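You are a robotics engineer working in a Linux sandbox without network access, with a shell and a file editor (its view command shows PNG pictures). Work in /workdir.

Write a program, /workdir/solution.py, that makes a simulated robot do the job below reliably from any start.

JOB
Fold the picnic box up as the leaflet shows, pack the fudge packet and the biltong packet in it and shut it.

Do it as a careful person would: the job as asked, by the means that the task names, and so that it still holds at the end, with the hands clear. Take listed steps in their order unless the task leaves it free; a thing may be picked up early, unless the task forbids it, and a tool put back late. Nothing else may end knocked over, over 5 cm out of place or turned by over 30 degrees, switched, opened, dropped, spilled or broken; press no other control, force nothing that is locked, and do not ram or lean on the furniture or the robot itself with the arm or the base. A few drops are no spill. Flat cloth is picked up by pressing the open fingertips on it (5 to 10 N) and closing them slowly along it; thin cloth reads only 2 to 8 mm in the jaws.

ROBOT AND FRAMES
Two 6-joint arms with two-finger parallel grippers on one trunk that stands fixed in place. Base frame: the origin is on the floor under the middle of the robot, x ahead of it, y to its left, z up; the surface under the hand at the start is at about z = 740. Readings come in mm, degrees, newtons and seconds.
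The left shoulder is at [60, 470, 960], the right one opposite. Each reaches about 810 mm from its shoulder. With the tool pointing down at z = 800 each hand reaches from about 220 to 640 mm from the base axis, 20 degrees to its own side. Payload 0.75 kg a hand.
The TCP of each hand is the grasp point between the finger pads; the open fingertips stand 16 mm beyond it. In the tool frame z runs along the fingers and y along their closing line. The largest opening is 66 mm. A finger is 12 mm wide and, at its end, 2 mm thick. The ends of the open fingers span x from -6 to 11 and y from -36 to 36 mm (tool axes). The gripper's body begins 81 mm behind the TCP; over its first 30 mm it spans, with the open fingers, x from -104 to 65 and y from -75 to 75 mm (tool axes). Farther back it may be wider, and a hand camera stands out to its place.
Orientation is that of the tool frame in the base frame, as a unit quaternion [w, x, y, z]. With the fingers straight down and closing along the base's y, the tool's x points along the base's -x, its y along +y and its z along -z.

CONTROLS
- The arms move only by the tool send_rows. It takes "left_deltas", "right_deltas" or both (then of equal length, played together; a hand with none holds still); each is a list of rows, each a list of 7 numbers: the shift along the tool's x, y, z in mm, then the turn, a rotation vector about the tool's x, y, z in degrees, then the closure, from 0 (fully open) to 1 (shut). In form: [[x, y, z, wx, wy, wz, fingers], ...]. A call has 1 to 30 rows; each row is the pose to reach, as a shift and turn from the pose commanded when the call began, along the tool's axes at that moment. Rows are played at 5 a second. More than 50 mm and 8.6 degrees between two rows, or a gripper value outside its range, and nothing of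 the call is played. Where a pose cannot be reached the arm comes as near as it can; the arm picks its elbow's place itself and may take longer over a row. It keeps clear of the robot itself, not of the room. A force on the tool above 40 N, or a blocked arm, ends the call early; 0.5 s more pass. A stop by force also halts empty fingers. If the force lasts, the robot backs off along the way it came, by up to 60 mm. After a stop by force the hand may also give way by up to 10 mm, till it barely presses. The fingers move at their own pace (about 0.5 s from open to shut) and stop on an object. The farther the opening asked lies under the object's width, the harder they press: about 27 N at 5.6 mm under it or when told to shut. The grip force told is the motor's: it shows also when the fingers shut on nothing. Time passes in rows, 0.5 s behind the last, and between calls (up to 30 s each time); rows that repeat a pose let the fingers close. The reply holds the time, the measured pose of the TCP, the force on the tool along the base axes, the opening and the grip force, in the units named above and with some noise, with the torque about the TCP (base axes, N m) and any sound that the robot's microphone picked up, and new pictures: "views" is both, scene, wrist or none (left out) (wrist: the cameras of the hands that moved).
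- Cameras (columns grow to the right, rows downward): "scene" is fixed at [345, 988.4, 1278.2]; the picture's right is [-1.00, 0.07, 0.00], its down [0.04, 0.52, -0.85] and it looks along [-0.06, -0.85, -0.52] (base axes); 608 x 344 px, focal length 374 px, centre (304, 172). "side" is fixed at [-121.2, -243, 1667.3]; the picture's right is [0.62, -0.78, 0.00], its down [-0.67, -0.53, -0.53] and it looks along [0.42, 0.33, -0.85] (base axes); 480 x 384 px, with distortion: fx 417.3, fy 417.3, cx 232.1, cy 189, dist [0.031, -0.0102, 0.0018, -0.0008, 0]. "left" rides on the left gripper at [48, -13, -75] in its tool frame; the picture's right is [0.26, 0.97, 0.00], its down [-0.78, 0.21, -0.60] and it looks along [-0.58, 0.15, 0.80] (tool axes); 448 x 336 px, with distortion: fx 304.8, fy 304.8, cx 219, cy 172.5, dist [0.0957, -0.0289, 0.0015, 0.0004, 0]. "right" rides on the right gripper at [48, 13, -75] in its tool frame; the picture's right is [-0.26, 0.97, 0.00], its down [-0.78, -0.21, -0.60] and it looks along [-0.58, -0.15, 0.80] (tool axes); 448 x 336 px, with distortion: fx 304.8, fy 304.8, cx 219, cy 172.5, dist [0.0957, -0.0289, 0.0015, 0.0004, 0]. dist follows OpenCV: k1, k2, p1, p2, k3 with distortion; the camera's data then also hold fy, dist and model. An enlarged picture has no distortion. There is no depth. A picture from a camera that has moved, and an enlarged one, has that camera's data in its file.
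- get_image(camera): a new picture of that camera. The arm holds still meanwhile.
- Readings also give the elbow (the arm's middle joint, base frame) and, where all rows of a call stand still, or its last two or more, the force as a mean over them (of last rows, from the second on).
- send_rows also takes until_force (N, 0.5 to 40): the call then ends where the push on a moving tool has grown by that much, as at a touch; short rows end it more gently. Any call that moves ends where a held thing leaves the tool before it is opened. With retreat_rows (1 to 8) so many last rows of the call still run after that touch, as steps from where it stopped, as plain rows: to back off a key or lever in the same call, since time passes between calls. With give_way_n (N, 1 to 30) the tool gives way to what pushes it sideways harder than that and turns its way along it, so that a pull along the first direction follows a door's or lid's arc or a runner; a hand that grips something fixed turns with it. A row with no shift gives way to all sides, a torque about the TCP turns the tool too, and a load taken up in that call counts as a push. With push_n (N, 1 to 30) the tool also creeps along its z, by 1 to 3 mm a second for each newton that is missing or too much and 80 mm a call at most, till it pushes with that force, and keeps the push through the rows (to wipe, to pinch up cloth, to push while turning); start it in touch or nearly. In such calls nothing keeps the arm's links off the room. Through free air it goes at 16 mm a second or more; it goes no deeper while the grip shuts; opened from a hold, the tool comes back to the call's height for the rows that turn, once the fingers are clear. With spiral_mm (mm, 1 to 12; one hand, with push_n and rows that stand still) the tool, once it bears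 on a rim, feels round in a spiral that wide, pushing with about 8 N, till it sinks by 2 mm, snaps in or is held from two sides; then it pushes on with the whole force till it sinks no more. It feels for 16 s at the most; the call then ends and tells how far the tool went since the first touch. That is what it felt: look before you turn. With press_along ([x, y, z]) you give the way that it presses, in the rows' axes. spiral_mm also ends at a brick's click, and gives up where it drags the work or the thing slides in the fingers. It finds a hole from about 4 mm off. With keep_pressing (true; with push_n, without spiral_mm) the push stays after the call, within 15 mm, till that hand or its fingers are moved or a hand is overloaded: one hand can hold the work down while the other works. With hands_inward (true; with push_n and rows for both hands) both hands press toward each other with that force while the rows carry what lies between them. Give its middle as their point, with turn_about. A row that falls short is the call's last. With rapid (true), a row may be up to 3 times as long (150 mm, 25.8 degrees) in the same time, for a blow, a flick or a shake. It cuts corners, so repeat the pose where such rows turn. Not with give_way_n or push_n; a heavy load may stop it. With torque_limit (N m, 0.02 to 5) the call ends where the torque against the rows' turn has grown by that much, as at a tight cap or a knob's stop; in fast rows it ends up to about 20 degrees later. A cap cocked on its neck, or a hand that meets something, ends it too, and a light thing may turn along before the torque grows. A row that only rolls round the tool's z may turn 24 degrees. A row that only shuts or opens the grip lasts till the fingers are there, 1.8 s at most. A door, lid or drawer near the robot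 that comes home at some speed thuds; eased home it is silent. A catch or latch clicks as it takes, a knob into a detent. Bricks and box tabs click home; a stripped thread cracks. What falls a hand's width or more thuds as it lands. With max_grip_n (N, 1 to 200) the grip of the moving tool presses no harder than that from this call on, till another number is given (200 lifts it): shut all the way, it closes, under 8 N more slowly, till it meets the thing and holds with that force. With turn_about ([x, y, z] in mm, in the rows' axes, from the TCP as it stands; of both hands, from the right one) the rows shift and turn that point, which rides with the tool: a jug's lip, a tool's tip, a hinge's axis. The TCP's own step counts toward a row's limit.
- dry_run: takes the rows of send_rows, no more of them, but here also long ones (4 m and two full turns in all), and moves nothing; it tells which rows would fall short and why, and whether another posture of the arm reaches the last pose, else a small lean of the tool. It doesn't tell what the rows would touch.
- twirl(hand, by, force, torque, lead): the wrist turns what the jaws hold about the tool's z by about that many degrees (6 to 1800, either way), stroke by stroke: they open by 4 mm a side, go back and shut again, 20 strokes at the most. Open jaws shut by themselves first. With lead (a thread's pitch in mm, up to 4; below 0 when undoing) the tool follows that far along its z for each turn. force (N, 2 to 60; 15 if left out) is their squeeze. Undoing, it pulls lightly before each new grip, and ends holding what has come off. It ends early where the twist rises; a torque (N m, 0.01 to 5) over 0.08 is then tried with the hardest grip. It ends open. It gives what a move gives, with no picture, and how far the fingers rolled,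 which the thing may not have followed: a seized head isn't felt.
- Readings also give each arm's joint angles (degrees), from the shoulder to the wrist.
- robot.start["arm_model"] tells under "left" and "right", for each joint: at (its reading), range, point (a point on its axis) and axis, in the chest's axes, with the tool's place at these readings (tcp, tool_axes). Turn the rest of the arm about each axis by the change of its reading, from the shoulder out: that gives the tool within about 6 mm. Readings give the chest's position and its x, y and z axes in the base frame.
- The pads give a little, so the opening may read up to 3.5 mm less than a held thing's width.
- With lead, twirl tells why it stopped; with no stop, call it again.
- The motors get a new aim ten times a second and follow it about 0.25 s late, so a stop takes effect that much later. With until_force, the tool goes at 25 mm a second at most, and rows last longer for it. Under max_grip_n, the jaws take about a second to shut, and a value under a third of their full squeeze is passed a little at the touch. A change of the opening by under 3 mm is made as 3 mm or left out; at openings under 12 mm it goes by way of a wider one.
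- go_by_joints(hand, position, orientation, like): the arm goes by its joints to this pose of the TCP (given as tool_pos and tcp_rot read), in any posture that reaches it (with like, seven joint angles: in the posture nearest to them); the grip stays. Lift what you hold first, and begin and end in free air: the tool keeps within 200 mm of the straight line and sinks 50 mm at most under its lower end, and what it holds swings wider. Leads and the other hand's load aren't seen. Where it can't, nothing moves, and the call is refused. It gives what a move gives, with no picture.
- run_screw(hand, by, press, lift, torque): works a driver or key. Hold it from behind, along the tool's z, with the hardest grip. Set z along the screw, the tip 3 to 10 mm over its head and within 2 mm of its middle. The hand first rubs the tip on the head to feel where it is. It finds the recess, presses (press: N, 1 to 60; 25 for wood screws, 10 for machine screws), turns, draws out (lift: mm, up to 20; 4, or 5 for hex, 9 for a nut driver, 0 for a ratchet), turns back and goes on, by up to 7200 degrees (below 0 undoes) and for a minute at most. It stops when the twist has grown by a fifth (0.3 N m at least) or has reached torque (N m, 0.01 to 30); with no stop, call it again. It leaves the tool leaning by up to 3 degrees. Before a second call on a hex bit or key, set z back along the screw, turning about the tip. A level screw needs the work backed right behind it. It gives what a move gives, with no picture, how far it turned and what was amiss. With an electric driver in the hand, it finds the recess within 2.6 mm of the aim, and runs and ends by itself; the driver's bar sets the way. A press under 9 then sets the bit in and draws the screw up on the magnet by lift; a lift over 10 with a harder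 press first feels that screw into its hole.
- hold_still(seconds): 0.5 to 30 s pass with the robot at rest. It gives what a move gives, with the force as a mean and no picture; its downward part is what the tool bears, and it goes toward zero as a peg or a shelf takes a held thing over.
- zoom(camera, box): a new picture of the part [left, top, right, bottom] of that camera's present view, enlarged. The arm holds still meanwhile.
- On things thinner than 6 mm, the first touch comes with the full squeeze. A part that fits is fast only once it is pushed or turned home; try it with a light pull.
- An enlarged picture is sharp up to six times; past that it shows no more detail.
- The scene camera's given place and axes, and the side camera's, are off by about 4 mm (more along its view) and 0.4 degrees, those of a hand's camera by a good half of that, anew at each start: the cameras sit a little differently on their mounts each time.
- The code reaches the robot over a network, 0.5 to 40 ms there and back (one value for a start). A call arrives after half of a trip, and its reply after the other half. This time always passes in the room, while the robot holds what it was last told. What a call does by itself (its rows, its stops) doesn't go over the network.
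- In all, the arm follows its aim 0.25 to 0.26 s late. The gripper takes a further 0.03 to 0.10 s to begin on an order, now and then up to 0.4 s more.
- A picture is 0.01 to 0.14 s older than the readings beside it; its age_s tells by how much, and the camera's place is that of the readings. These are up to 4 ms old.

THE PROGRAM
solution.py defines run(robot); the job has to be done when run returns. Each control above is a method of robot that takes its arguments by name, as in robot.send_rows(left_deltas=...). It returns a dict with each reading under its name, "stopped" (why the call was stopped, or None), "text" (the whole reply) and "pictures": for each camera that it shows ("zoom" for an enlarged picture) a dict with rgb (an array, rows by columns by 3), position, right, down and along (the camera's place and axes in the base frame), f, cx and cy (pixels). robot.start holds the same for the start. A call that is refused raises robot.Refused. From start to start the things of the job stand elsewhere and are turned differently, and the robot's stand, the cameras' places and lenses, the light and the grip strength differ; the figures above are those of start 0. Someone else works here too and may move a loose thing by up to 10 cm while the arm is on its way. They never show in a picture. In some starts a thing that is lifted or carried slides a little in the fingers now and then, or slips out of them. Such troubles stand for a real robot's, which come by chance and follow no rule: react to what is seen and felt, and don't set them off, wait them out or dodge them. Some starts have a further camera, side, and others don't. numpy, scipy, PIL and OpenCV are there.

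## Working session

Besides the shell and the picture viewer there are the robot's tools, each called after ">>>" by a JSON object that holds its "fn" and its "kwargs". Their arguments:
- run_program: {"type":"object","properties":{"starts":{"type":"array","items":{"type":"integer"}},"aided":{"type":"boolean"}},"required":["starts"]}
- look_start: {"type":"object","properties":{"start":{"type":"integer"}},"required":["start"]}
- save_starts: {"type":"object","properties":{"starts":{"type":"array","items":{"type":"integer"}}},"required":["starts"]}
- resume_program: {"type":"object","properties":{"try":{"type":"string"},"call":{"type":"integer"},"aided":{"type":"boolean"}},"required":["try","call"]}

Start 0 reads:
time: 0.0
left_tool_pos: [455.2, 333.7, 1013.4]
left_tcp_rot: [-0.01, 0.001, 1.0, 0.004]
left_force: [0.8, 0.3, 0.0]
left_ft_torque: [0.0, -0.05, -0.01]
left_finger_gap: 66.0
left_grasp_force: 0.1
left_joint angles: [19.1, 12.6, 0.0, 82.5, 0.0, 86.2, 18.9]
left_elbow: [176.9, 430.1, 1240.1]
right_tool_pos: [338.1, -99.1, 973.6]
right_tcp_rot: [-0.006, -0.003, 1.0, -0.009]
right_force: [-0.6, 0.6, 1.1]
right_ft_torque: [0.01, 0.02, 0.0]
right_finger_gap: 66.0
right_grasp_force: 0.0
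right_joint angles: [53.2, 22.7, 0.0, 75.1, 0.0, 83.4, 52.7]
right_elbow: [161.9, -332.9, 1213.8]
chest position: [0.2, 0.1, 960.0]
chest axes: [[1.0, 0.0, 0.0], [0.0, 1.0, 0.0], [0.0, 0.0, 1.0]]
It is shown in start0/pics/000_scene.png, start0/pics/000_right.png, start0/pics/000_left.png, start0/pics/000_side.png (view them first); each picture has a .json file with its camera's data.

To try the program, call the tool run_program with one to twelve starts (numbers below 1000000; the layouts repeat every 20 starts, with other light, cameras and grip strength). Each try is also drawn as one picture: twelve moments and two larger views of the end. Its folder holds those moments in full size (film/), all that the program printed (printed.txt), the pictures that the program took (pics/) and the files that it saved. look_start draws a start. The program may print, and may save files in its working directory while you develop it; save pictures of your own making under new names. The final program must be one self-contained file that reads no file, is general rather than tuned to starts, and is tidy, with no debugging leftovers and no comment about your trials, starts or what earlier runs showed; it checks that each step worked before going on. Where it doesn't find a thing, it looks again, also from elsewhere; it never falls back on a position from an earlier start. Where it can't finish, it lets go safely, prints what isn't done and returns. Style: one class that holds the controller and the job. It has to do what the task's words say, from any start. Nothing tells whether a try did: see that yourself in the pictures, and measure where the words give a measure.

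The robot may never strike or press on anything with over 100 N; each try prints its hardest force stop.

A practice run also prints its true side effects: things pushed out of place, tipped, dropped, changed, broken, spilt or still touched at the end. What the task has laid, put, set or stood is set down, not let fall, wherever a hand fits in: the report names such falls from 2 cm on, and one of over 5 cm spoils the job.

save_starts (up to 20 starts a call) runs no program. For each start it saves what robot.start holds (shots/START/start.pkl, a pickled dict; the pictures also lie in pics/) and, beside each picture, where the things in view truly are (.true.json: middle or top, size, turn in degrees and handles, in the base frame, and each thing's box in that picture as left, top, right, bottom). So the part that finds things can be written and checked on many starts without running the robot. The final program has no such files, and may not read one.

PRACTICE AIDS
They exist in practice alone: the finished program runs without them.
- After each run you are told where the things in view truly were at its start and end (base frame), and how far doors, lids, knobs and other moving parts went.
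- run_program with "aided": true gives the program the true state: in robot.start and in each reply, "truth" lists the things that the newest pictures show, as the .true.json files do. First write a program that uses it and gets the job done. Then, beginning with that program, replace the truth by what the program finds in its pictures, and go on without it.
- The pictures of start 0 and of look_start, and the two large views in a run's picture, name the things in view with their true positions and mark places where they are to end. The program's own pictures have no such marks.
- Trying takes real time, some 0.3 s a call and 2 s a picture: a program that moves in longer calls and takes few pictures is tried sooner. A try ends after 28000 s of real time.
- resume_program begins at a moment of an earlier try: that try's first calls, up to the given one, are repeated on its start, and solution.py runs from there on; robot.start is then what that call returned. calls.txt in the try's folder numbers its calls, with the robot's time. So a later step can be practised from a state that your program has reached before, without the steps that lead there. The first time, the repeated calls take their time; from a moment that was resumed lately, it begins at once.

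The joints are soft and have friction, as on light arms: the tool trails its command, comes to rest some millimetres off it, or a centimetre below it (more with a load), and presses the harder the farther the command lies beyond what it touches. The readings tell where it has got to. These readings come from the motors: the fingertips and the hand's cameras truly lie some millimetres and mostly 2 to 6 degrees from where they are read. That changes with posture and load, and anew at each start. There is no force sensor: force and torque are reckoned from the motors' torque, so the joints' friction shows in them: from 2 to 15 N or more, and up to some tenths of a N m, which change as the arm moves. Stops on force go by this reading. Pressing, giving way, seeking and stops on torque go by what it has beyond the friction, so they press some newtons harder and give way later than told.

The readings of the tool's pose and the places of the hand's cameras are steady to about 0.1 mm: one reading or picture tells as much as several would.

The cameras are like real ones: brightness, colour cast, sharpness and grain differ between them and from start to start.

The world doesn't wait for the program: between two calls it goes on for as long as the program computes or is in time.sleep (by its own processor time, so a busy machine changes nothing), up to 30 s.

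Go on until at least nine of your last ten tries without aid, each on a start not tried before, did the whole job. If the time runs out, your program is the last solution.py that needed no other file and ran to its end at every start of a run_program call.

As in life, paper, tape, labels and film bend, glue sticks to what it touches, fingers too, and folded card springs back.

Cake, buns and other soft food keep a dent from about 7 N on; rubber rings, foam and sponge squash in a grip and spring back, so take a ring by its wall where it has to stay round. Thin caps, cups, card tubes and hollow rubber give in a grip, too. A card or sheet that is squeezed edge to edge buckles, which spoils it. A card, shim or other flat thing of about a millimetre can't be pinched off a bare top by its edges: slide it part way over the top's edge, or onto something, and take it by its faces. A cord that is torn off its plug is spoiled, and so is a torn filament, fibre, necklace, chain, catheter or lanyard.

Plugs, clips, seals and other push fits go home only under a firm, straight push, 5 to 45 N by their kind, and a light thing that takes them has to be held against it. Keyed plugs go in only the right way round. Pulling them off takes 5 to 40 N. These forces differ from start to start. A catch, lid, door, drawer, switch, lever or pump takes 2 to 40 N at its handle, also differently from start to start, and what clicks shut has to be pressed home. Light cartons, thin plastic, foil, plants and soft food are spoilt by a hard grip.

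```bash
cd /workdir; ls -laR . | head -60; cat start0/pics/*.json; nproc; free -g; python3 -V
```

```text
.:
total 16
drwxr-xr-x  4 agent agent 4096 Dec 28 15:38 .
drwxr-xr-x 22 root  root  4096 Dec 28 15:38 ..
drwxr-xr-x  2 agent agent 4096 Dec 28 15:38 pics
drwxr-xr-x  3 agent agent 4096 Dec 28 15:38 start0

./pics:
total 8
drwxr-xr-x 2 agent agent 4096 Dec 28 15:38 .
drwxr-xr-x 4 agent agent 4096 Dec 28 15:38 ..

./start0:
total 12
drwxr-xr-x 3 agent agent 4096 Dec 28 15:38 .
drwxr-xr-x 4 agent agent 4096 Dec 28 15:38 ..
drwxr-xr-x 2 agent agent 4096 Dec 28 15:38 pics

./start0/pics:
total 1068
drwxr-xr-x 2 agent agent   4096 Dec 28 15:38 .
drwxr-xr-x 3 agent agent   4096 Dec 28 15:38 ..
-rw-r--r-- 1 agent agent    271 Jan  1  1970 000_left.json
-rw-r--r-- 1 agent agent 213204 Jan  1  1970 000_left.png
-rw-r--r-- 1 agent agent    276 Jan  1  1970 000_right.json
-rw-r--r-- 1 agent agent 178244 Jan  1  1970 000_right.png
-rw-r--r-- 1 agent agent    194 Jan  1  1970 000_scene.json
-rw-r--r-- 1 agent agent 349606 Jan  1  1970 000_scene.png
-rw-r--r-- 1 agent agent    276 Jan  1  1970 000_side.json
-rw-r--r-- 1 agent agent 316380 Jan  1  1970 000_side.png
{"position": [409.1, 321.5, 1088.5], "right": [-0.2545, 0.967, 0.0133], "down": [0.788, 0.1994, 0.5825], "along": [0.5606, 0.1587, -0.8128], "f": 304.8, "cx": 219.0, "cy": 172.5, "fy": 304.8, "dist": [0.0957, -0.0289, 0.0015, 0.0004, 0], "model": "radial", "age_s": 0.09}{"position": [290.8, -85.3, 1048.7], "right": [0.2494, 0.9682, -0.0197], "down": [0.7838, -0.1899, 0.5912], "along": [0.5687, -0.1629, -0.8063], "f": 304.8, "cx": 219.0, "cy": 172.5, "fy": 304.8, "dist": [0.0957, -0.0289, 0.0015, 0.0004, 0], "model": "radial", "age_s": 0.092}{"position": [345.0, 988.4, 1278.2], "right": [-0.9977, 0.0678, 0.0], "down": [0.0351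, 0.5175, -0.855], "along": [-0.0579, -0.853, -0.5187], "f": 373.5, "cx": 304.0, "cy": 172.0, "age_s": 0.071}{"position": [-121.2, -243.0, 1667.3], "right": [0.6198, -0.7848, 0.0], "down": [-0.6652, -0.5254, -0.5306], "along": [0.4164, 0.3289, -0.8476], "f": 417.3, "cx": 232.1, "cy": 189.0, "fy": 417.3, "dist": [0.031, -0.0102, 0.0018, -0.0008, 0], "model": "radial", "age_s": 0.073}2
               total        used        free      shared  buff/cache   available
Mem:               3           0           3           0           0           3
Swap:              0           0           0
Python 3.13.15
```

View /workdir/start0/pics/000_scene.png

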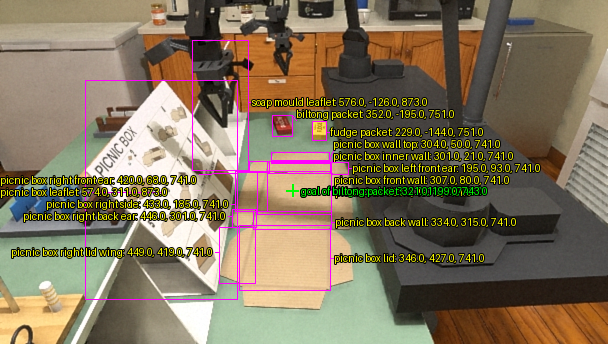

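View /workdir/start0/pics/000_right.png

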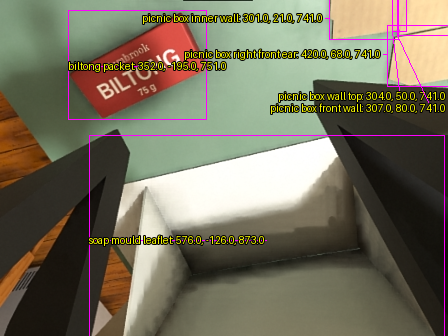

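View /workdir/start0/pics/000_left.png

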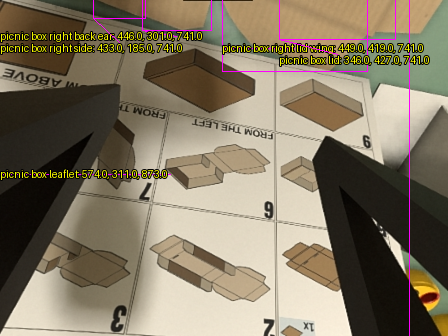

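View /workdir/start0/pics/000_side.png

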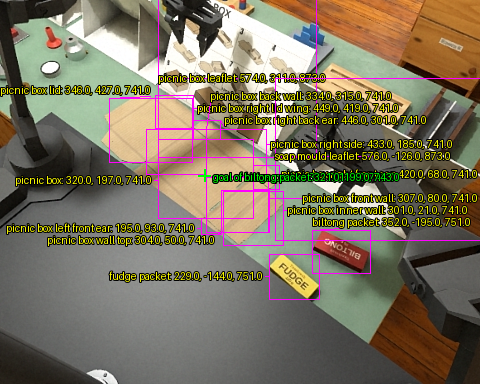

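>>> {"fn": "save_starts", "kwargs": {"starts": [0,1,2,3,4,5,6,7,8,9,10,11,12,13,14,15,16,17,18,19]}}

```text
shots/0: start.pkl, pics/000_scene.true.json, pics/000_right.true.json, pics/000_left.true.json, pics/000_side.true.json
shots/1: start.pkl, pics/000_scene.true.json, pics/000_right.true.json, pics/000_left.true.json, pics/000_side.true.json
shots/2: start.pkl, pics/000_scene.true.json, pics/000_right.true.json, pics/000_left.true.json, pics/000_side.true.json
shots/3: start.pkl, pics/000_scene.true.json, pics/000_right.true.json, pics/000_left.true.json, pics/000_side.true.json
shots/4: start.pkl, pics/000_scene.true.json, pics/000_right.true.json, pics/000_left.true.json, pics/000_side.true.json
shots/5: start.pkl, pics/000_scene.true.json, pics/000_right.true.json, pics/000_left.true.json, pics/000_side.true.json
shots/6: start.pkl, pics/000_scene.true.json, pics/000_right.true.json, pics/000_left.true.json, pics/000_side.true.json
shots/7: start.pkl, pics/000_scene.true.json, pics/000_right.true.json, pics/000_left.true.json, pics/000_side.true.json
shots/8: start.pkl, pics/000_scene.true.json, pics/000_right.true.json, pics/000_left.true.json, pics/000_side.true.json
shots/9: start.pkl, pics/000_scene.true.json, pics/000_right.true.json, pics/000_left.true.json, pics/000_side.true.json
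shots/10: start.pkl, pics/000_scene.true.json, pics/000_right.true.json, pics/000_left.true.json, pics/000_side.true.json
shots/11: start.pkl, pics/000_scene.true.json, pics/000_right.true.json, pics/000_left.true.json, pics/000_side.true.json
shots/12: start.pkl, pics/000_scene.true.json, pics/000_right.true.json, pics/000_left.true.json, pics/000_side.true.json
shots/13: start.pkl, pics/000_scene.true.json, pics/000_right.true.json, pics/000_left.true.json, pics/000_side.true.json
shots/14: start.pkl, pics/000_scene.true.json, pics/000_right.true.json, pics/000_left.true.json, pics/000_side.true.json
shots/15: start.pkl, pics/000_scene.true.json, pics/000_right.true.json, pics/000_left.true.json, pics/000_side.true.json
shots/16: start.pkl, pics/000_scene.true.json, pics/000_right.true.json, pics/000_left.true.json, pics/000_side.true.json
shots/17: start.pkl, pics/000_scene.true.json, pics/000_right.true.json, pics/000_left.true.json, pics/000_side.true.json
shots/18: start.pkl, pics/000_scene.true.json, pics/000_right.true.json, pics/000_left.true.json, pics/000_side.true.json
shots/19: start.pkl, pics/000_scene.true.json, pics/000_right.true.json, pics/000_left.true.json, pics/000_side.true.json
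```

```bash
cd /workdir; ls shots/0 shots/0/pics; cat shots/0/pics/000_scene.true.json; echo; python3 -c "
import pickle, numpy as np
d=pickle.load(open('shots/0/start.pkl','rb'))
for k,v in d.items():
    if k=='pictures':
        for c,p in v.items(): print(c,{a:(b.shape if a=='rgb' else b) for a,b in p.items()})
    else: print(k,repr(v))
"; pip list 2>/dev/null
```

```text
shots/0:
pics
start.pkl

shots/0/pics:
000_left.json
000_left.png
000_left.true.json
000_right.json
000_right.png
000_right.true.json
000_scene.json
000_scene.png
000_scene.true.json
000_side.json
000_side.png
000_side.true.json
{"time_s": 0.0, "things": [{"name": "picnic box", "centre": [320.0, 197.0, 741.0], "size": [173.0, 183.0, 3.0], "yaw": -6.0, "tilt": 0, "foot_top_z": [740.0, 743.0], "box": [257, 171, 331, 214]}, {"name": "fudge packet", "centre": [229.0, -144.0, 751.0], "size": [110.0, 45.0, 22.0], "yaw": -96.0, "tilt": 0, "foot_top_z": [740.0, 762.0], "box": [312, 121, 326, 140]}, {"name": "picnic box inside", "top": [321.0, 199.0, 743.0], "size": [146.0, 146.0], "yaw": -6.0}, {"name": "biltong packet", "centre": [352.0, -195.0, 751.0], "size": [120.0, 50.0, 22.0], "yaw": 99.0, "tilt": 0, "foot_top_z": [740.0, 762.0], "box": [272, 115, 292, 136]}, {"name": "picnic box leaflet", "centre": [574.0, 311.0, 873.0], "size": [420.0, 193.0, 265.0], "yaw": -90.0, "tilt": 0, "foot_top_z": [740.0, 1005.0], "box": [85, 80, 237, 299]}, {"name": "picnic box inner wall", "centre": [301.0, 21.0, 741.0], "handles": [[299.0, 3.0, 741.0]], "moves": "turns", "axis": [-0.99, 0.11, 0.0], "pivot": [304.0, 47.0, 741.0], "now": 0.0, "shut_open": [90.0, 0.0], "box": [271, 152, 329, 162]}, {"name": "picnic box right back ear", "centre": [446.0, 301.0, 741.0], "handles": [[444.0, 324.0, 741.0]], "moves": "turns",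 "axis": [0.99, -0.11, 0.0], "pivot": [443.0, 272.0, 741.0], "now": 0.0, "shut_open": [90.0, 0.0], "box": [232, 209, 256, 227]}, {"name": "picnic box wall top", "centre": [304.0, 50.0, 741.0], "moves": "turns", "axis": [-0.99, 0.11, 0.0], "pivot": [304.0, 53.0, 741.0], "now": -0.0, "shut_open": [90.0, 0.0], "box": [271, 160, 329, 163]}, {"name": "picnic box right lid wing", "centre": [449.0, 419.0, 741.0], "handles": [[466.0, 430.0, 741.0]], "moves": "turns", "axis": [-0.11, -0.99, 0.0], "pivot": [428.0, 418.0, 741.0], "now": 0.0, "shut_open": [90.0, 0.0], "box": [219, 227, 255, 283]}, {"name": "soap mould leaflet", "centre": [576.0, -126.0, 873.0], "size": [420.0, 193.0, 265.0], "yaw": 90.0, "tilt": 0, "foot_top_z": [740.0, 1005.0], "box": [192, 40, 248, 170]}, {"name": "picnic box back wall", "centre": [334.0, 315.0, 741.0], "moves": "turns", "axis": [0.99, -0.11, 0.0], "pivot": [331.0, 288.0, 741.0], "now": -0.0, "shut_open": [90.0, 0.0], "box": [253, 211, 331, 229]}, {"name": "picnic box front wall", "centre": [307.0, 80.0, 741.0], "moves": "turns", "axis": [-0.99, 0.11, 0.0], "pivot": [310.0, 106.0, 741.0], "now": -0.0, "shut_open": [90.0, 0.0], "box": [267, 161, 330, 173]}, {"name": "picnic box right front ear", "centre": [420.0, 68.0, 741.0], "handles": [[413.0, 46.0, 741.0]], "moves": "turns", "axis": [-0.99, 0.11, 0.0], "pivot": [424.0, 97.0, 741.0], "now": -0.0, "shut_open": [90.0, 0.0], "box": [249, 161, 269, 172]}, {"name": "picnic box lid", "centre": [346.0, 427.0, 741.0], "moves": "turns", "axis": [0.99, -0.11, 0.0], "pivot": [337.0, 341.0, 741.0], "now": 0.0, "shut_open": [90.0, 0.0], "box": [239, 225, 330, 290]}, {"name": "picnic box right side", "centre": [433.0, 185.0, 741.0], "moves": "turns", "axis": [-0.11, -0.99, 0.0], "pivot": [406.0, 188.0, 741.0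], "now": 0.0, "shut_open": [90.0, 0.0], "box": [235, 171, 267, 211]}, {"name": "picnic box left front ear", "centre": [195.0, 93.0, 741.0], "handles": [[203.0, 69.0, 741.0]], "moves": "turns", "axis": [-0.99, 0.11, 0.0], "pivot": [198.0, 122.0, 741.0], "now": -0.0, "shut_open": [90.0, 0.0], "box": [331, 162, 348, 174]}]}
stopped None
text 'time: 0.0\nleft_tool_pos: [455.2, 333.7, 1013.4]\nleft_tcp_rot: [-0.01, 0.001, 1.0, 0.004]\nleft_force: [0.8, 0.3, 0.0]\nleft_ft_torque: [0.0, -0.05, -0.01]\nleft_finger_gap: 66.0\nleft_grasp_force: 0.1\nleft_joint angles: [19.1, 12.6, 0.0, 82.5, 0.0, 86.2, 18.9]\nleft_elbow: [176.9, 430.1, 1240.1]\nright_tool_pos: [338.1, -99.1, 973.6]\nright_tcp_rot: [-0.006, -0.003, 1.0, -0.009]\nright_force: [-0.6, 0.6, 1.1]\nright_ft_torque: [0.01, 0.02, 0.0]\nright_finger_gap: 66.0\nright_grasp_force: 0.0\nright_joint angles: [53.2, 22.7, 0.0, 75.1, 0.0, 83.4, 52.7]\nright_elbow: [161.9, -332.9, 1213.8]\nchest position: [0.2, 0.1, 960.0]\nchest axes: [[1.0, 0.0, 0.0], [0.0, 1.0, 0.0], [0.0, 0.0, 1.0]]'
time 0.0
left_tool_pos [455.2, 333.7, 1013.4]
left_tcp_rot [-0.01, 0.001, 1.0, 0.004]
left_force [0.8, 0.3, 0.0]
left_ft_torque [0.0, -0.05, -0.01]
left_finger_gap 66.0
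left_grasp_force 0.1
left_joint angles [19.1, 12.6, 0.0, 82.5, 0.0, 86.2, 18.9]
left_elbow [176.9, 430.1, 1240.1]
right_tool_pos [338.1, -99.1, 973.6]
right_tcp_rot [-0.006, -0.003, 1.0, -0.009]
right_force [-0.6, 0.6, 1.1]
right_ft_torque [0.01, 0.02, 0.0]
right_finger_gap 66.0
right_grasp_force 0.0
right_joint angles [53.2, 22.7, 0.0, 75.1, 0.0, 83.4, 52.7]
right_elbow [161.9, -332.9, 1213.8]
chest position [0.2, 0.1, 960.0]
chest axes [[1.0, 0.0, 0.0], [0.0, 1.0, 0.0], [0.0, 0.0, 1.0]]
scene {'position': array([ 345. ,  988.4, 1278.2]), 'right': array([-0.9977,  0.0678,  0.    ]), 'down': array([ 0.0351,  0.5175, -0.855 ]), 'along': array([-0.0579, -0.853 , -0.5187]), 'f': 373.5, 'cx': 304.0, 'cy': 172.0, 'age_s': 0.071, 'rgb': (344, 608, 3)}
right {'position': array([ 290.8,  -85.3, 1048.7]), 'right': array([ 0.2494,  0.9682, -0.0197]), 'down': array([ 0.7838, -0.1899,  0.5912]), 'along': array([ 0.5687, -0.1629, -0.8063]), 'f': 304.8, 'cx': 219.0, 'cy': 172.5, 'fy': 304.8, 'dist': array([ 0.0957, -0.0289,  0.0015,  0.0004,  0.    ]), 'model': 'radial', 'age_s': 0.092, 'rgb': (336, 448, 3)}
left {'position': array([ 409.1,  321.5, 1088.5]), 'right': array([-0.2545,  0.967 ,  0.0133]), 'down': array([0.788 , 0.1994, 0.5825]), 'along': array([ 0.5606,  0.1587, -0.8128]), 'f': 304.8, 'cx': 219.0, 'cy': 172.5, 'fy': 304.8, 'dist': array([ 0.0957, -0.0289,  0.0015,  0.0004,  0.    ]), 'model': 'radial', 'age_s': 0.09, 'rgb': (336, 448, 3)}
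side {'position': array([-121.2, -243. , 1667.3]), 'right': array([ 0.6198, -0.7848,  0.    ]), 'down': array([-0.6652, -0.5254, -0.5306]), 'along': array([ 0.4164,  0.3289, -0.8476]), 'f': 417.3, 'cx': 232.1, 'cy': 189.0, 'fy': 417.3, 'dist': array([ 0.031 , -0.0102,  0.0018, -0.0008,  0.    ]), 'model': 'radial', 'age_s': 0.073, 'rgb': (384, 480, 3)}
arm_model {'left': {'at': [19.06, 12.64, 0.0, 82.46, -0.04, 86.22, 18.91], 'range': [[-175.0, 175.0], [-104.0, 70.0], [0.0, 0.0], [2.0, 178.0], [-175.0, 175.0], [-105.0, 126.0], [-175.0, 175.0]], 'point': [[60.0, 470.0, -48.0], [60.0, 470.0, 0.0], [60.0, 470.0, 0.0], [177.0, 429.6, 279.7], [365.3, 364.5, 261.9], [459.4, 332.0, 253.0], [457.1, 332.9, 148.3]], 'axis': [[0.0, 0.0, -1.0], [0.3265, 0.9452, 0.0], [0.0, 0.0, 0.0], [0.3265, 0.9452, 0.0], [-0.9414, 0.3253, 0.089], [0.3266, 0.9452, 0.0007], [0.0217, -0.0082, 0.9997]], 'slides': [False, False, False, False, False, False, False], 'tcp': [455.2, 333.6, 53.3], 'tool_axes': [[-0.9998, 0.0018, 0.0209], [0.002, 1.0, 0.0081], [-0.0209, 0.0082, -0.9997]]}, 'right': {'at': [53.15, 22.68, 0.0, 75.1, -0.02, 83.44, 52.75], 'range': [[-175.0, 175.0], [-104.0, 70.0], [0.0, 0.0], [2.0, 178.0], [-175.0, 175.0], [-105.0, 126.0], [-175.0, 175.0]], 'point': [[60.0, -470.0, -48.1], [60.0, -470.0, 0.0], [60.0, -470.0, 0.0], [162.3, -333.5, 253.8], [281.2, -174.9, 226.7], [340.6, -95.6, 213.2], [339.3, -97.4, 108.5]], 'axis': [[0.0, 0.0, 1.0], [-0.8002, 0.5997, 0.0], [0.0, 0.0, 0.0], [-0.8002, 0.5997, 0.0], [0.5942, 0.7929, -0.1355], [-0.8003, 0.5996, -0.0004], [-0.0126, -0.0174, -0.9998]], 'slides': [False, False, False, False, False, False, False], 'tcp': [338.1, -99.1, 13.5], 'tool_axes': [[-0.9999, -0.0062, 0.0119], [-0.0064, 0.9998, -0.0173], [-0.0118, -0.0174, -0.9998]]}}
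```

```bash
cd /workdir; mkdir -p dev; cat > dev/summ.py <<'E'
import pickle, json, glob, numpy as np
from PIL import Image
for s in range(20):
    d=pickle.load(open(f'shots/{s}/start.pkl','rb'))
    th={}
    for f in glob.glob(f'shots/{s}/pics/*.true.json'):
        for t in json.load(open(f))['things']: th[t['name']]=t
    print('---',s,list(d['pictures']),d['left_tool_pos'],d['right_tool_pos'],d['chest position'], d['pictures']['scene']['position'],d['pictures']['scene']['f'],d['pictures']['scene']['rgb'].shape)
    for n,t in th.items():
        if 'moves' not in t: print('   ',n,t.get('centre',t.get('top')),t.get('size'),t.get('yaw'))
    for n in ['picnic box lid','picnic box front wall','picnic box wall top','picnic box inner wall']:
        if n in th: print('   ',n,th[n]['centre'],th[n]['pivot'])
ims=[Image.open(f'shots/{s}/pics/000_scene.png') for s in range(20)]
for k in range(0,20,6):
    W=Image.new('RGB',(608*2+20,344*3+20))
    for i,im in enumerate(ims[k:k+6]): W.paste(im,((i%2)*618,(i//2)*350))
    W.save(f'dev/scene{k}.png')
E
python3 dev/summ.py; python3 -c "import numpy,scipy,cv2;print(numpy.__version__,scipy.__version__,cv2.__version__)"; python3 -c "import mujoco"; python3 -c "import matplotlib"
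```

```text
--- 0 ['scene', 'right', 'left', 'side'] [455.2, 333.7, 1013.4] [338.1, -99.1, 973.6] [0.2, 0.1, 960.0] [ 345.   988.4 1278.2] 373.5 (344, 608, 3)
    picnic box [320.0, 197.0, 741.0] [173.0, 183.0, 3.0] -6.0
    fudge packet [229.0, -144.0, 751.0] [110.0, 45.0, 22.0] -96.0
    picnic box inside [321.0, 199.0, 743.0] [146.0, 146.0] -6.0
    biltong packet [352.0, -195.0, 751.0] [120.0, 50.0, 22.0] 99.0
    picnic box leaflet [574.0, 311.0, 873.0] [420.0, 193.0, 265.0] -90.0
    soap mould leaflet [576.0, -126.0, 873.0] [420.0, 193.0, 265.0] 90.0
    picnic box lid [346.0, 427.0, 741.0] [337.0, 341.0, 741.0]
    picnic box front wall [307.0, 80.0, 741.0] [310.0, 106.0, 741.0]
    picnic box wall top [304.0, 50.0, 741.0] [304.0, 53.0, 741.0]
    picnic box inner wall [301.0, 21.0, 741.0] [304.0, 47.0, 741.0]
--- 1 ['scene', 'right', 'left', 'side'] [328.1, 131.5, 1040.2] [334.6, -112.5, 1039.6] [0.1, -0.1, 960.0] [  679.4 -1044.5  1159.8] 472.6 (344, 608, 3)
    picnic box [281.0, 186.0, 741.0] [173.0, 183.0, 3.0] 19.0
    fudge packet [292.0, -224.0, 751.0] [110.0, 45.0, 22.0] 102.0
    picnic box inside [281.0, 187.0, 743.0] [146.0, 146.0] 19.0
    biltong packet [397.0, -139.0, 751.0] [120.0, 50.0, 22.0] -61.0
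    soap mould leaflet [576.0, -126.0, 873.0] [420.0, 193.0, 265.0] 90.0
    picnic box leaflet [574.0, 311.0, 873.0] [420.0, 193.0, 265.0] -90.0
    picnic box front wall [319.0, 74.0, 741.0] [310.0, 99.0, 741.0]
    picnic box wall top [328.0, 45.0, 741.0] [327.0, 49.0, 741.0]
    picnic box inner wall [338.0, 17.0, 741.0] [329.0, 42.0, 741.0]
--- 2 ['scene', 'right', 'left', 'side'] [429.5, 310.2, 1046.0] [350.1, -34.3, 1005.6] [-0.1, -0.2, 960.0] [ 131.5 1047.9 1277.8] 376.9 (344, 608, 3)
    picnic box [382.0, 243.0, 741.0] [173.0, 183.0, 3.0] 18.0
    fudge packet [344.0, -33.0, 751.0] [110.0, 45.0, 22.0] -106.0
    picnic box inside [382.0, 245.0, 743.0] [146.0, 146.0] 18.0
    biltong packet [508.0, -43.0, 751.0] [120.0, 50.0, 22.0] -108.0
    picnic box leaflet [672.0, 412.0, 873.0] [420.0, 193.0, 265.0] -90.0
    picnic box front wall [418.0, 130.0, 741.0] [410.0, 156.0, 741.0]
    picnic box wall top [427.0, 102.0, 741.0] [426.0, 105.0, 741.0]
    picnic box inner wall [436.0, 74.0, 741.0] [428.0, 99.0, 741.0]
--- 3 ['scene', 'right', 'left', 'side'] [424.8, 290.7, 983.1] [340.6, -88.5, 1010.2] [0.2, -0.1, 960.1] [ 322.4 -709.5 1073.1] 472.6 (344, 608, 3)
    picnic box [364.0, 154.0, 741.0] [173.0, 183.0, 3.0] 9.0
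    fudge packet [314.0, -134.0, 751.0] [110.0, 45.0, 22.0] -92.0
    picnic box inside [364.0, 156.0, 743.0] [146.0, 146.0] 9.0
    biltong packet [428.0, -137.0, 751.0] [120.0, 50.0, 22.0] -129.0
    picnic box leaflet [624.0, 361.0, 873.0] [420.0, 193.0, 265.0] -90.0
    picnic box lid [329.0, 383.0, 741.0] [342.0, 297.0, 741.0]
    picnic box front wall [382.0, 37.0, 741.0] [378.0, 64.0, 741.0]
    picnic box wall top [387.0, 8.0, 741.0] [386.0, 11.0, 741.0]
    picnic box inner wall [391.0, -21.0, 741.0] [387.0, 5.0, 741.0]
--- 4 ['scene', 'right', 'left', 'side'] [389.6, 148.9, 942.8] [318.0, -153.8, 1027.5] [0.0, 0.0, 959.9] [ 246.8  980.7 1146.5] 427.8 (344, 608, 3)
    picnic box [372.0, 127.0, 741.0] [173.0, 183.0, 3.0] -5.0
    fudge packet [306.0, -151.0, 751.0] [110.0, 45.0, 22.0] -95.0
    picnic box inside [372.0, 128.0, 743.0] [146.0, 146.0] -5.0
    biltong packet [425.0, -211.0, 751.0] [120.0, 50.0, 22.0] 67.0
    picnic box lid [393.0, 357.0, 741.0] [385.0, 271.0, 741.0]
    picnic box front wall [361.0, 9.0, 741.0] [364.0, 36.0, 741.0]
    picnic box wall top [359.0, -21.0, 741.0] [359.0, -17.0, 741.0]
    picnic box inner wall [356.0, -50.0, 741.0] [358.0, -24.0, 741.0]
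--- 5 ['scene', 'right', 'left', 'side'] [386.8, 373.9, 1019.1] [349.4, -40.2, 1017.7] [0.0, 0.0, 960.1] [-279.7 -400.2 1247.3] 472.6 (344, 608, 3)
    picnic box [385.0, 211.0, 741.0] [173.0, 183.0, 3.0] -1.0
    fudge packet [255.0, -66.0, 751.0] [110.0, 45.0, 22.0] -107.0
    picnic box inside [385.0, 213.0, 743.0] [146.0, 146.0] -1.0
    biltong packet [418.0, -70.0, 751.0] [120.0, 50.0, 22.0] 179.0
    picnic box leaflet [624.0, 411.0, 873.0] [420.0, 193.0, 265.0] -90.0
    picnic box lid [391.0, 442.0, 741.0] [389.0, 356.0, 741.0]
    picnic box front wall [382.0, 93.0, 741.0] [383.0, 119.0, 741.0]
    picnic box wall top [382.0, 63.0, 741.0] [382.0, 66.0, 741.0]
    picnic box inner wall [381.0, 34.0, 741.0] [382.0, 60.0, 741.0]
--- 6 ['scene', 'right', 'left', 'side'] [412.1, 252.7, 971.4] [336.7, -104.7, 1024.4] [-0.1, 0.1, 959.8] [ 176.5  963.7 1234.6] 398.0 (344, 608, 3)
    picnic box [373.0, 155.0, 741.0] [173.0, 183.0, 3.0] -4.0
    fudge packet [315.0, -164.0, 751.0] [110.0, 45.0, 22.0] -99.0
    picnic box inside [373.0, 157.0, 743.0] [146.0, 146.0] -4.0
    biltong packet [429.0, -187.0, 751.0] [120.0, 50.0, 22.0] 46.0
    picnic box leaflet [674.0, 311.0, 873.0] [420.0, 193.0, 265.0] -90.0
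    picnic box lid [390.0, 386.0, 741.0] [383.0, 299.0, 741.0]
    picnic box front wall [364.0, 37.0, 741.0] [366.0, 64.0, 741.0]
    picnic box wall top [362.0, 7.0, 741.0] [362.0, 11.0, 741.0]
    picnic box inner wall [360.0, -22.0, 741.0] [362.0, 4.0, 741.0]
--- 7 ['scene', 'right', 'left', 'side'] [453.2, 347.1, 996.6] [340.0, -92.9, 992.5] [-0.2, 0.0, 960.0] [ 656.1 -968.2 1135.5] 472.6 (344, 608, 3)
    picnic box [311.0, 183.0, 741.0] [173.0, 183.0, 3.0] 21.0
    fudge packet [271.0, -107.0, 751.0] [110.0, 45.0, 22.0] 130.0
    picnic box inside [311.0, 185.0, 743.0] [146.0, 146.0] 21.0
    biltong packet [422.0, -116.0, 751.0] [120.0, 50.0, 22.0] -23.0
    picnic box leaflet [624.0, 361.0, 873.0] [420.0, 193.0, 265.0] -90.0
    soap mould leaflet [626.0, -76.0, 873.0] [420.0, 193.0, 265.0] 90.0
    picnic box lid [230.0, 399.0, 741.0] [260.0, 318.0, 741.0]
    picnic box front wall [353.0, 72.0, 741.0] [344.0, 97.0, 741.0]
    picnic box wall top [364.0, 44.0, 741.0] [362.0, 48.0, 741.0]
    picnic box inner wall [374.0, 17.0, 741.0] [365.0, 41.0, 741.0]
--- 8 ['scene', 'right', 'left', 'side'] [342.3, 87.2, 966.9] [351.5, -297.7, 1039.2] [-0.1, 0.2, 960.0] [ 905.9  547.3 1288.9] 472.6 (344, 608, 3)
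    picnic box [259.0, 76.0, 741.0] [173.0, 183.0, 3.0] 12.0
    fudge packet [234.0, -258.0, 751.0] [110.0, 45.0, 22.0] -68.0
    picnic box inside [259.0, 78.0, 743.0] [146.0, 146.0] 12.0
    biltong packet [379.0, -287.0, 751.0] [120.0, 50.0, 22.0] -66.0
    picnic box leaflet [574.0, 261.0, 873.0] [420.0, 193.0, 265.0] -90.0
    picnic box front wall [285.0, -39.0, 741.0] [279.0, -13.0, 741.0]
    picnic box wall top [291.0, -68.0, 741.0] [290.0, -65.0, 741.0]
    picnic box inner wall [297.0, -97.0, 741.0] [292.0, -72.0, 741.0]
--- 9 ['scene', 'right', 'left', 'side'] [404.7, 203.9, 969.3] [269.3, -103.4, 1057.3] [0.1, -0.0, 959.9] [  32.7  954.  1272.6] 372.3 (344, 608, 3)
    picnic box [361.0, 187.0, 741.0] [173.0, 183.0, 3.0] 13.0
    fudge packet [318.0, -131.0, 751.0] [110.0, 45.0, 22.0] -92.0
    picnic box inside [361.0, 189.0, 743.0] [146.0, 146.0] 13.0
    biltong packet [416.0, -178.0, 751.0] [120.0, 50.0, 22.0] -120.0
    picnic box leaflet [624.0, 311.0, 873.0] [420.0, 193.0, 265.0] -90.0
    picnic box lid [310.0, 413.0, 741.0] [329.0, 328.0, 741.0]
    picnic box front wall [387.0, 72.0, 741.0] [382.0, 98.0, 741.0]
    picnic box wall top [394.0, 43.0, 741.0] [393.0, 46.0, 741.0]
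    picnic box inner wall [401.0, 14.0, 741.0] [395.0, 40.0, 741.0]
--- 10 ['scene', 'right', 'left', 'side'] [334.1, 115.0, 997.6] [325.9, -135.3, 986.0] [-0.2, 0.0, 960.2] [  57.   914.7 1266.4] 457.5 (344, 608, 3)
    picnic box [367.0, 135.0, 741.0] [173.0, 183.0, 3.0] -14.0
    fudge packet [364.0, -205.0, 751.0] [110.0, 45.0, 22.0] -103.0
    picnic box inside [368.0, 137.0, 743.0] [146.0, 146.0] -14.0
    biltong packet [491.0, -265.0, 751.0] [120.0, 50.0, 22.0] -20.0
    picnic box lid [423.0, 360.0, 741.0] [402.0, 276.0, 741.0]
    picnic box front wall [339.0, 20.0, 741.0] [345.0, 46.0, 741.0]
    picnic box wall top [331.0, -9.0, 741.0] [332.0, -5.0, 741.0]
    picnic box inner wall [324.0, -37.0, 741.0] [331.0, -12.0, 741.0]
--- 11 ['scene', 'right', 'left', 'side'] [397.4, 259.2, 989.9] [274.1, -90.9, 1068.5] [0.1, -0.2, 959.8] [ 591.9 -661.4 1142.7] 412.4 (344, 608, 3)
    picnic box [354.0, 186.0, 741.0] [173.0, 183.0, 3.0] 4.0
    fudge packet [262.0, -77.0, 751.0] [110.0, 45.0, 22.0] -112.0
    picnic box inside [354.0, 188.0, 743.0] [146.0, 146.0] 4.0
    biltong packet [377.0, -180.0, 751.0] [120.0, 50.0, 22.0] 68.0
    picnic box leaflet [624.0, 361.0, 873.0] [420.0, 193.0, 265.0] -90.0
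    picnic box lid [336.0, 417.0, 741.0] [342.0, 330.0, 741.0]
    picnic box front wall [363.0, 68.0, 741.0] [361.0, 95.0, 741.0]
    picnic box wall top [365.0, 39.0, 741.0] [365.0, 42.0, 741.0]
--- 12 ['scene', 'right', 'left', 'side'] [342.6, 81.9, 967.8] [418.5, -258.4, 1018.0] [0.1, 0.1, 960.1] [ 108.1  944.1 1194.5] 411.6 (344, 608, 3)
    picnic box [375.0, 124.0, 741.0] [173.0, 183.0, 3.0] 8.0
    fudge packet [304.0, -193.0, 751.0] [110.0, 45.0, 22.0] -94.0
    picnic box inside [375.0, 126.0, 743.0] [146.0, 146.0] 8.0
    biltong packet [424.0, -258.0, 751.0] [120.0, 50.0, 22.0] 177.0
    soap mould leaflet [676.0, -126.0, 873.0] [420.0, 193.0, 265.0] 90.0
    picnic box lid [344.0, 354.0, 741.0] [356.0, 268.0, 741.0]
    picnic box front wall [391.0, 7.0, 741.0] [388.0, 34.0, 741.0]
    picnic box wall top [395.0, -22.0, 741.0] [395.0, -19.0, 741.0]
    picnic box inner wall [399.0, -52.0, 741.0] [396.0, -26.0, 741.0]
--- 13 ['scene', 'right', 'left', 'side'] [338.1, 103.8, 1042.6] [361.5, -210.0, 1034.4] [-0.0, 0.1, 960.0] [ 123.   893.8 1152.4] 435.5 (344, 608, 3)
    picnic box [371.0, 88.0, 741.0] [173.0, 183.0, 3.0] -17.0
    fudge packet [321.0, -250.0, 751.0] [110.0, 45.0, 22.0] -107.0
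    picnic box inside [372.0, 90.0, 743.0] [146.0, 146.0] -17.0
    biltong packet [411.0, -328.0, 751.0] [120.0, 50.0, 22.0] 89.0
    picnic box lid [440.0, 309.0, 741.0] [415.0, 226.0, 741.0]
    picnic box front wall [336.0, -25.0, 741.0] [344.0, 1.0, 741.0]
    picnic box wall top [327.0, -53.0, 741.0] [328.0, -50.0, 741.0]
    picnic box inner wall [318.0, -81.0, 741.0] [326.0, -56.0, 741.0]
--- 14 ['scene', 'right', 'left', 'side'] [337.0, 104.8, 990.6] [388.3, -291.8, 1011.7] [-0.0, -0.1, 960.1] [ 140.5  929.4 1162.7] 455.7 (344, 608, 3)
    picnic box [333.0, 95.0, 741.0] [173.0, 183.0, 3.0] 23.0
    fudge packet [293.0, -279.0, 751.0] [110.0, 45.0, 22.0] -90.0
    picnic box inside [333.0, 97.0, 743.0] [146.0, 146.0] 23.0
    biltong packet [406.0, -270.0, 751.0] [120.0, 50.0, 22.0] 81.0
    soap mould leaflet [626.0, -226.0, 873.0] [420.0, 193.0, 265.0] 90.0
    picnic box lid [243.0, 308.0, 741.0] [277.0, 228.0, 741.0]
    picnic box front wall [380.0, -14.0, 741.0] [369.0, 11.0, 741.0]
    picnic box wall top [391.0, -41.0, 741.0] [390.0, -38.0, 741.0]
    picnic box inner wall [403.0, -68.0, 741.0] [393.0, -44.0, 741.0]
--- 15 ['scene', 'right', 'left', 'side'] [349.3, 49.7, 1016.6] [384.4, -308.3, 1006.4] [-0.1, 0.1, 959.9] [ 179.7  870.  1076.4] 435.1 (344, 608, 3)
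    picnic box [336.0, 21.0, 741.0] [173.0, 183.0, 3.0] 0.0
    fudge packet [317.0, -226.0, 751.0] [110.0, 45.0, 22.0] -157.0
    picnic box inside [336.0, 23.0, 743.0] [146.0, 146.0] 0.0
    biltong packet [338.0, -355.0, 751.0] [120.0, 50.0, 22.0] -135.0
    soap mould leaflet [626.0, -226.0, 873.0] [420.0, 193.0, 265.0] 90.0
    picnic box lid [337.0, 252.0, 741.0] [337.0, 166.0, 741.0]
    picnic box front wall [335.0, -97.0, 741.0] [335.0, -71.0, 741.0]
    picnic box wall top [335.0, -127.0, 741.0] [335.0, -124.0, 741.0]
    picnic box inner wall [335.0, -157.0, 741.0] [335.0, -130.0, 741.0]
--- 16 ['scene', 'right', 'left', 'side'] [331.7, 121.3, 1002.6] [334.2, -112.6, 1014.0] [-0.1, 0.1, 959.8] [ 666.8 -712.9 1283.4] 405.6 (344, 608, 3)
    picnic box [378.0, 150.0, 741.0] [173.0, 183.0, 3.0] 30.0
    fudge packet [401.0, -290.0, 751.0] [110.0, 45.0, 22.0] 172.0
    picnic box inside [377.0, 152.0, 743.0] [146.0, 146.0] 30.0
    biltong packet [443.0, -144.0, 751.0] [120.0, 50.0, 22.0] -18.0
    picnic box lid [263.0, 351.0, 741.0] [306.0, 276.0, 741.0]
    picnic box front wall [436.0, 48.0, 741.0] [423.0, 71.0, 741.0]
    picnic box wall top [451.0, 22.0, 741.0] [449.0, 25.0, 741.0]
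    picnic box inner wall [466.0, -4.0, 741.0] [453.0, 19.0, 741.0]
--- 17 ['scene', 'right', 'left', 'side'] [345.1, 71.7, 1021.1] [451.3, -295.1, 998.0] [-0.1, -0.1, 960.1] [   -4.1 -1083.   1327.4] 472.6 (344, 608, 3)
    picnic box [400.0, 122.0, 741.0] [173.0, 183.0, 3.0] 0.0
    fudge packet [361.0, -174.0, 751.0] [110.0, 45.0, 22.0] 73.0
    picnic box inside [400.0, 123.0, 743.0] [146.0, 146.0] 0.0
    biltong packet [479.0, -295.0, 751.0] [120.0, 50.0, 22.0] 145.0
    soap mould leaflet [726.0, -176.0, 873.0] [420.0, 193.0, 265.0] 90.0
    picnic box lid [399.0, 353.0, 741.0] [399.0, 266.0, 741.0]
    picnic box front wall [400.0, 3.0, 741.0] [400.0, 30.0, 741.0]
    picnic box wall top [400.0, -27.0, 741.0] [400.0, -23.0, 741.0]
    picnic box inner wall [400.0, -56.0, 741.0] [400.0, -30.0, 741.0]
--- 18 ['scene', 'right', 'left', 'side'] [334.8, 112.3, 1020.8] [368.9, -195.4, 1012.3] [-0.1, 0.0, 960.0] [ 280.7  925.9 1249.5] 410.7 (344, 608, 3)
    picnic box [363.0, 75.0, 741.0] [173.0, 183.0, 3.0] 3.0
    fudge packet [327.0, -161.0, 751.0] [110.0, 45.0, 22.0] 175.0
    picnic box inside [363.0, 77.0, 743.0] [146.0, 146.0] 3.0
    biltong packet [460.0, -203.0, 751.0] [120.0, 50.0, 22.0] 93.0
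    soap mould leaflet [626.0, -126.0, 873.0] [420.0, 193.0, 265.0] 90.0
    picnic box lid [349.0, 306.0, 741.0] [354.0, 219.0, 741.0]
    picnic box front wall [370.0, -43.0, 741.0] [368.0, -17.0, 741.0]
    picnic box wall top [372.0, -73.0, 741.0] [371.0, -69.0, 741.0]
    picnic box inner wall [373.0, -102.0, 741.0] [372.0, -76.0, 741.0]
--- 19 ['scene', 'right', 'left', 'side'] [320.1, 150.7, 1013.5] [316.2, -157.9, 1070.9] [-0.0, -0.0, 960.0] [ 149.5 1004.7 1129.5] 472.6 (344, 608, 3)
    picnic box [365.0, 109.0, 741.0] [173.0, 183.0, 3.0] 34.0
    fudge packet [371.0, -221.0, 751.0] [110.0, 45.0, 22.0] 112.0
    picnic box inside [364.0, 111.0, 743.0] [146.0, 146.0] 34.0
    biltong packet [483.0, -143.0, 751.0] [120.0, 50.0, 22.0] -59.0
    picnic box lid [236.0, 302.0, 741.0] [284.0, 230.0, 741.0]
    picnic box front wall [431.0, 11.0, 741.0] [416.0, 33.0, 741.0]
    picnic box wall top [447.0, -14.0, 741.0] [445.0, -11.0, 741.0]
2.3.5 1.16.1 4.12.0Traceback (most recent call last):
  File "<string>", line 1, in <module>
    import matplotlib
ModuleNotFoundError: No module named 'matplotlib'
```

```bash
cd /workdir; python3 -c "import mujoco; print(mujoco.__version__)"; python3 -c "
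import importlib.metadata as m
print(sorted((d.metadata['Name'],d.version) for d in m.distributions()))"; which gcc g++ cc
```

```text
3.10.0
[('PyOpenGL', '3.1.10'), ('absl-py', '2.2.2'), ('etils', '1.12.0'), ('fsspec', '2024.12.0'), ('glfw', '2.10.0'), ('importlib_resources', '6.4.4'), ('mujoco', '3.10.0'), ('numpy', '2.3.5'), ('opencv-python-headless', '4.12.0.88'), ('pillow', '12.3.0'), ('scipy', '1.16.1'), ('typing_extensions', '4.15.0'), ('zipp', '3.21.0')]which: no gcc in (/usr/local/sbin:/usr/local/bin:/usr/sbin:/usr/bin:/sbin:/bin)
which: no g++ in (/usr/local/sbin:/usr/local/bin:/usr/sbin:/usr/bin:/sbin:/bin)
which: no cc in (/usr/local/sbin:/usr/local/bin:/usr/sbin:/usr/bin:/sbin:/bin)
```

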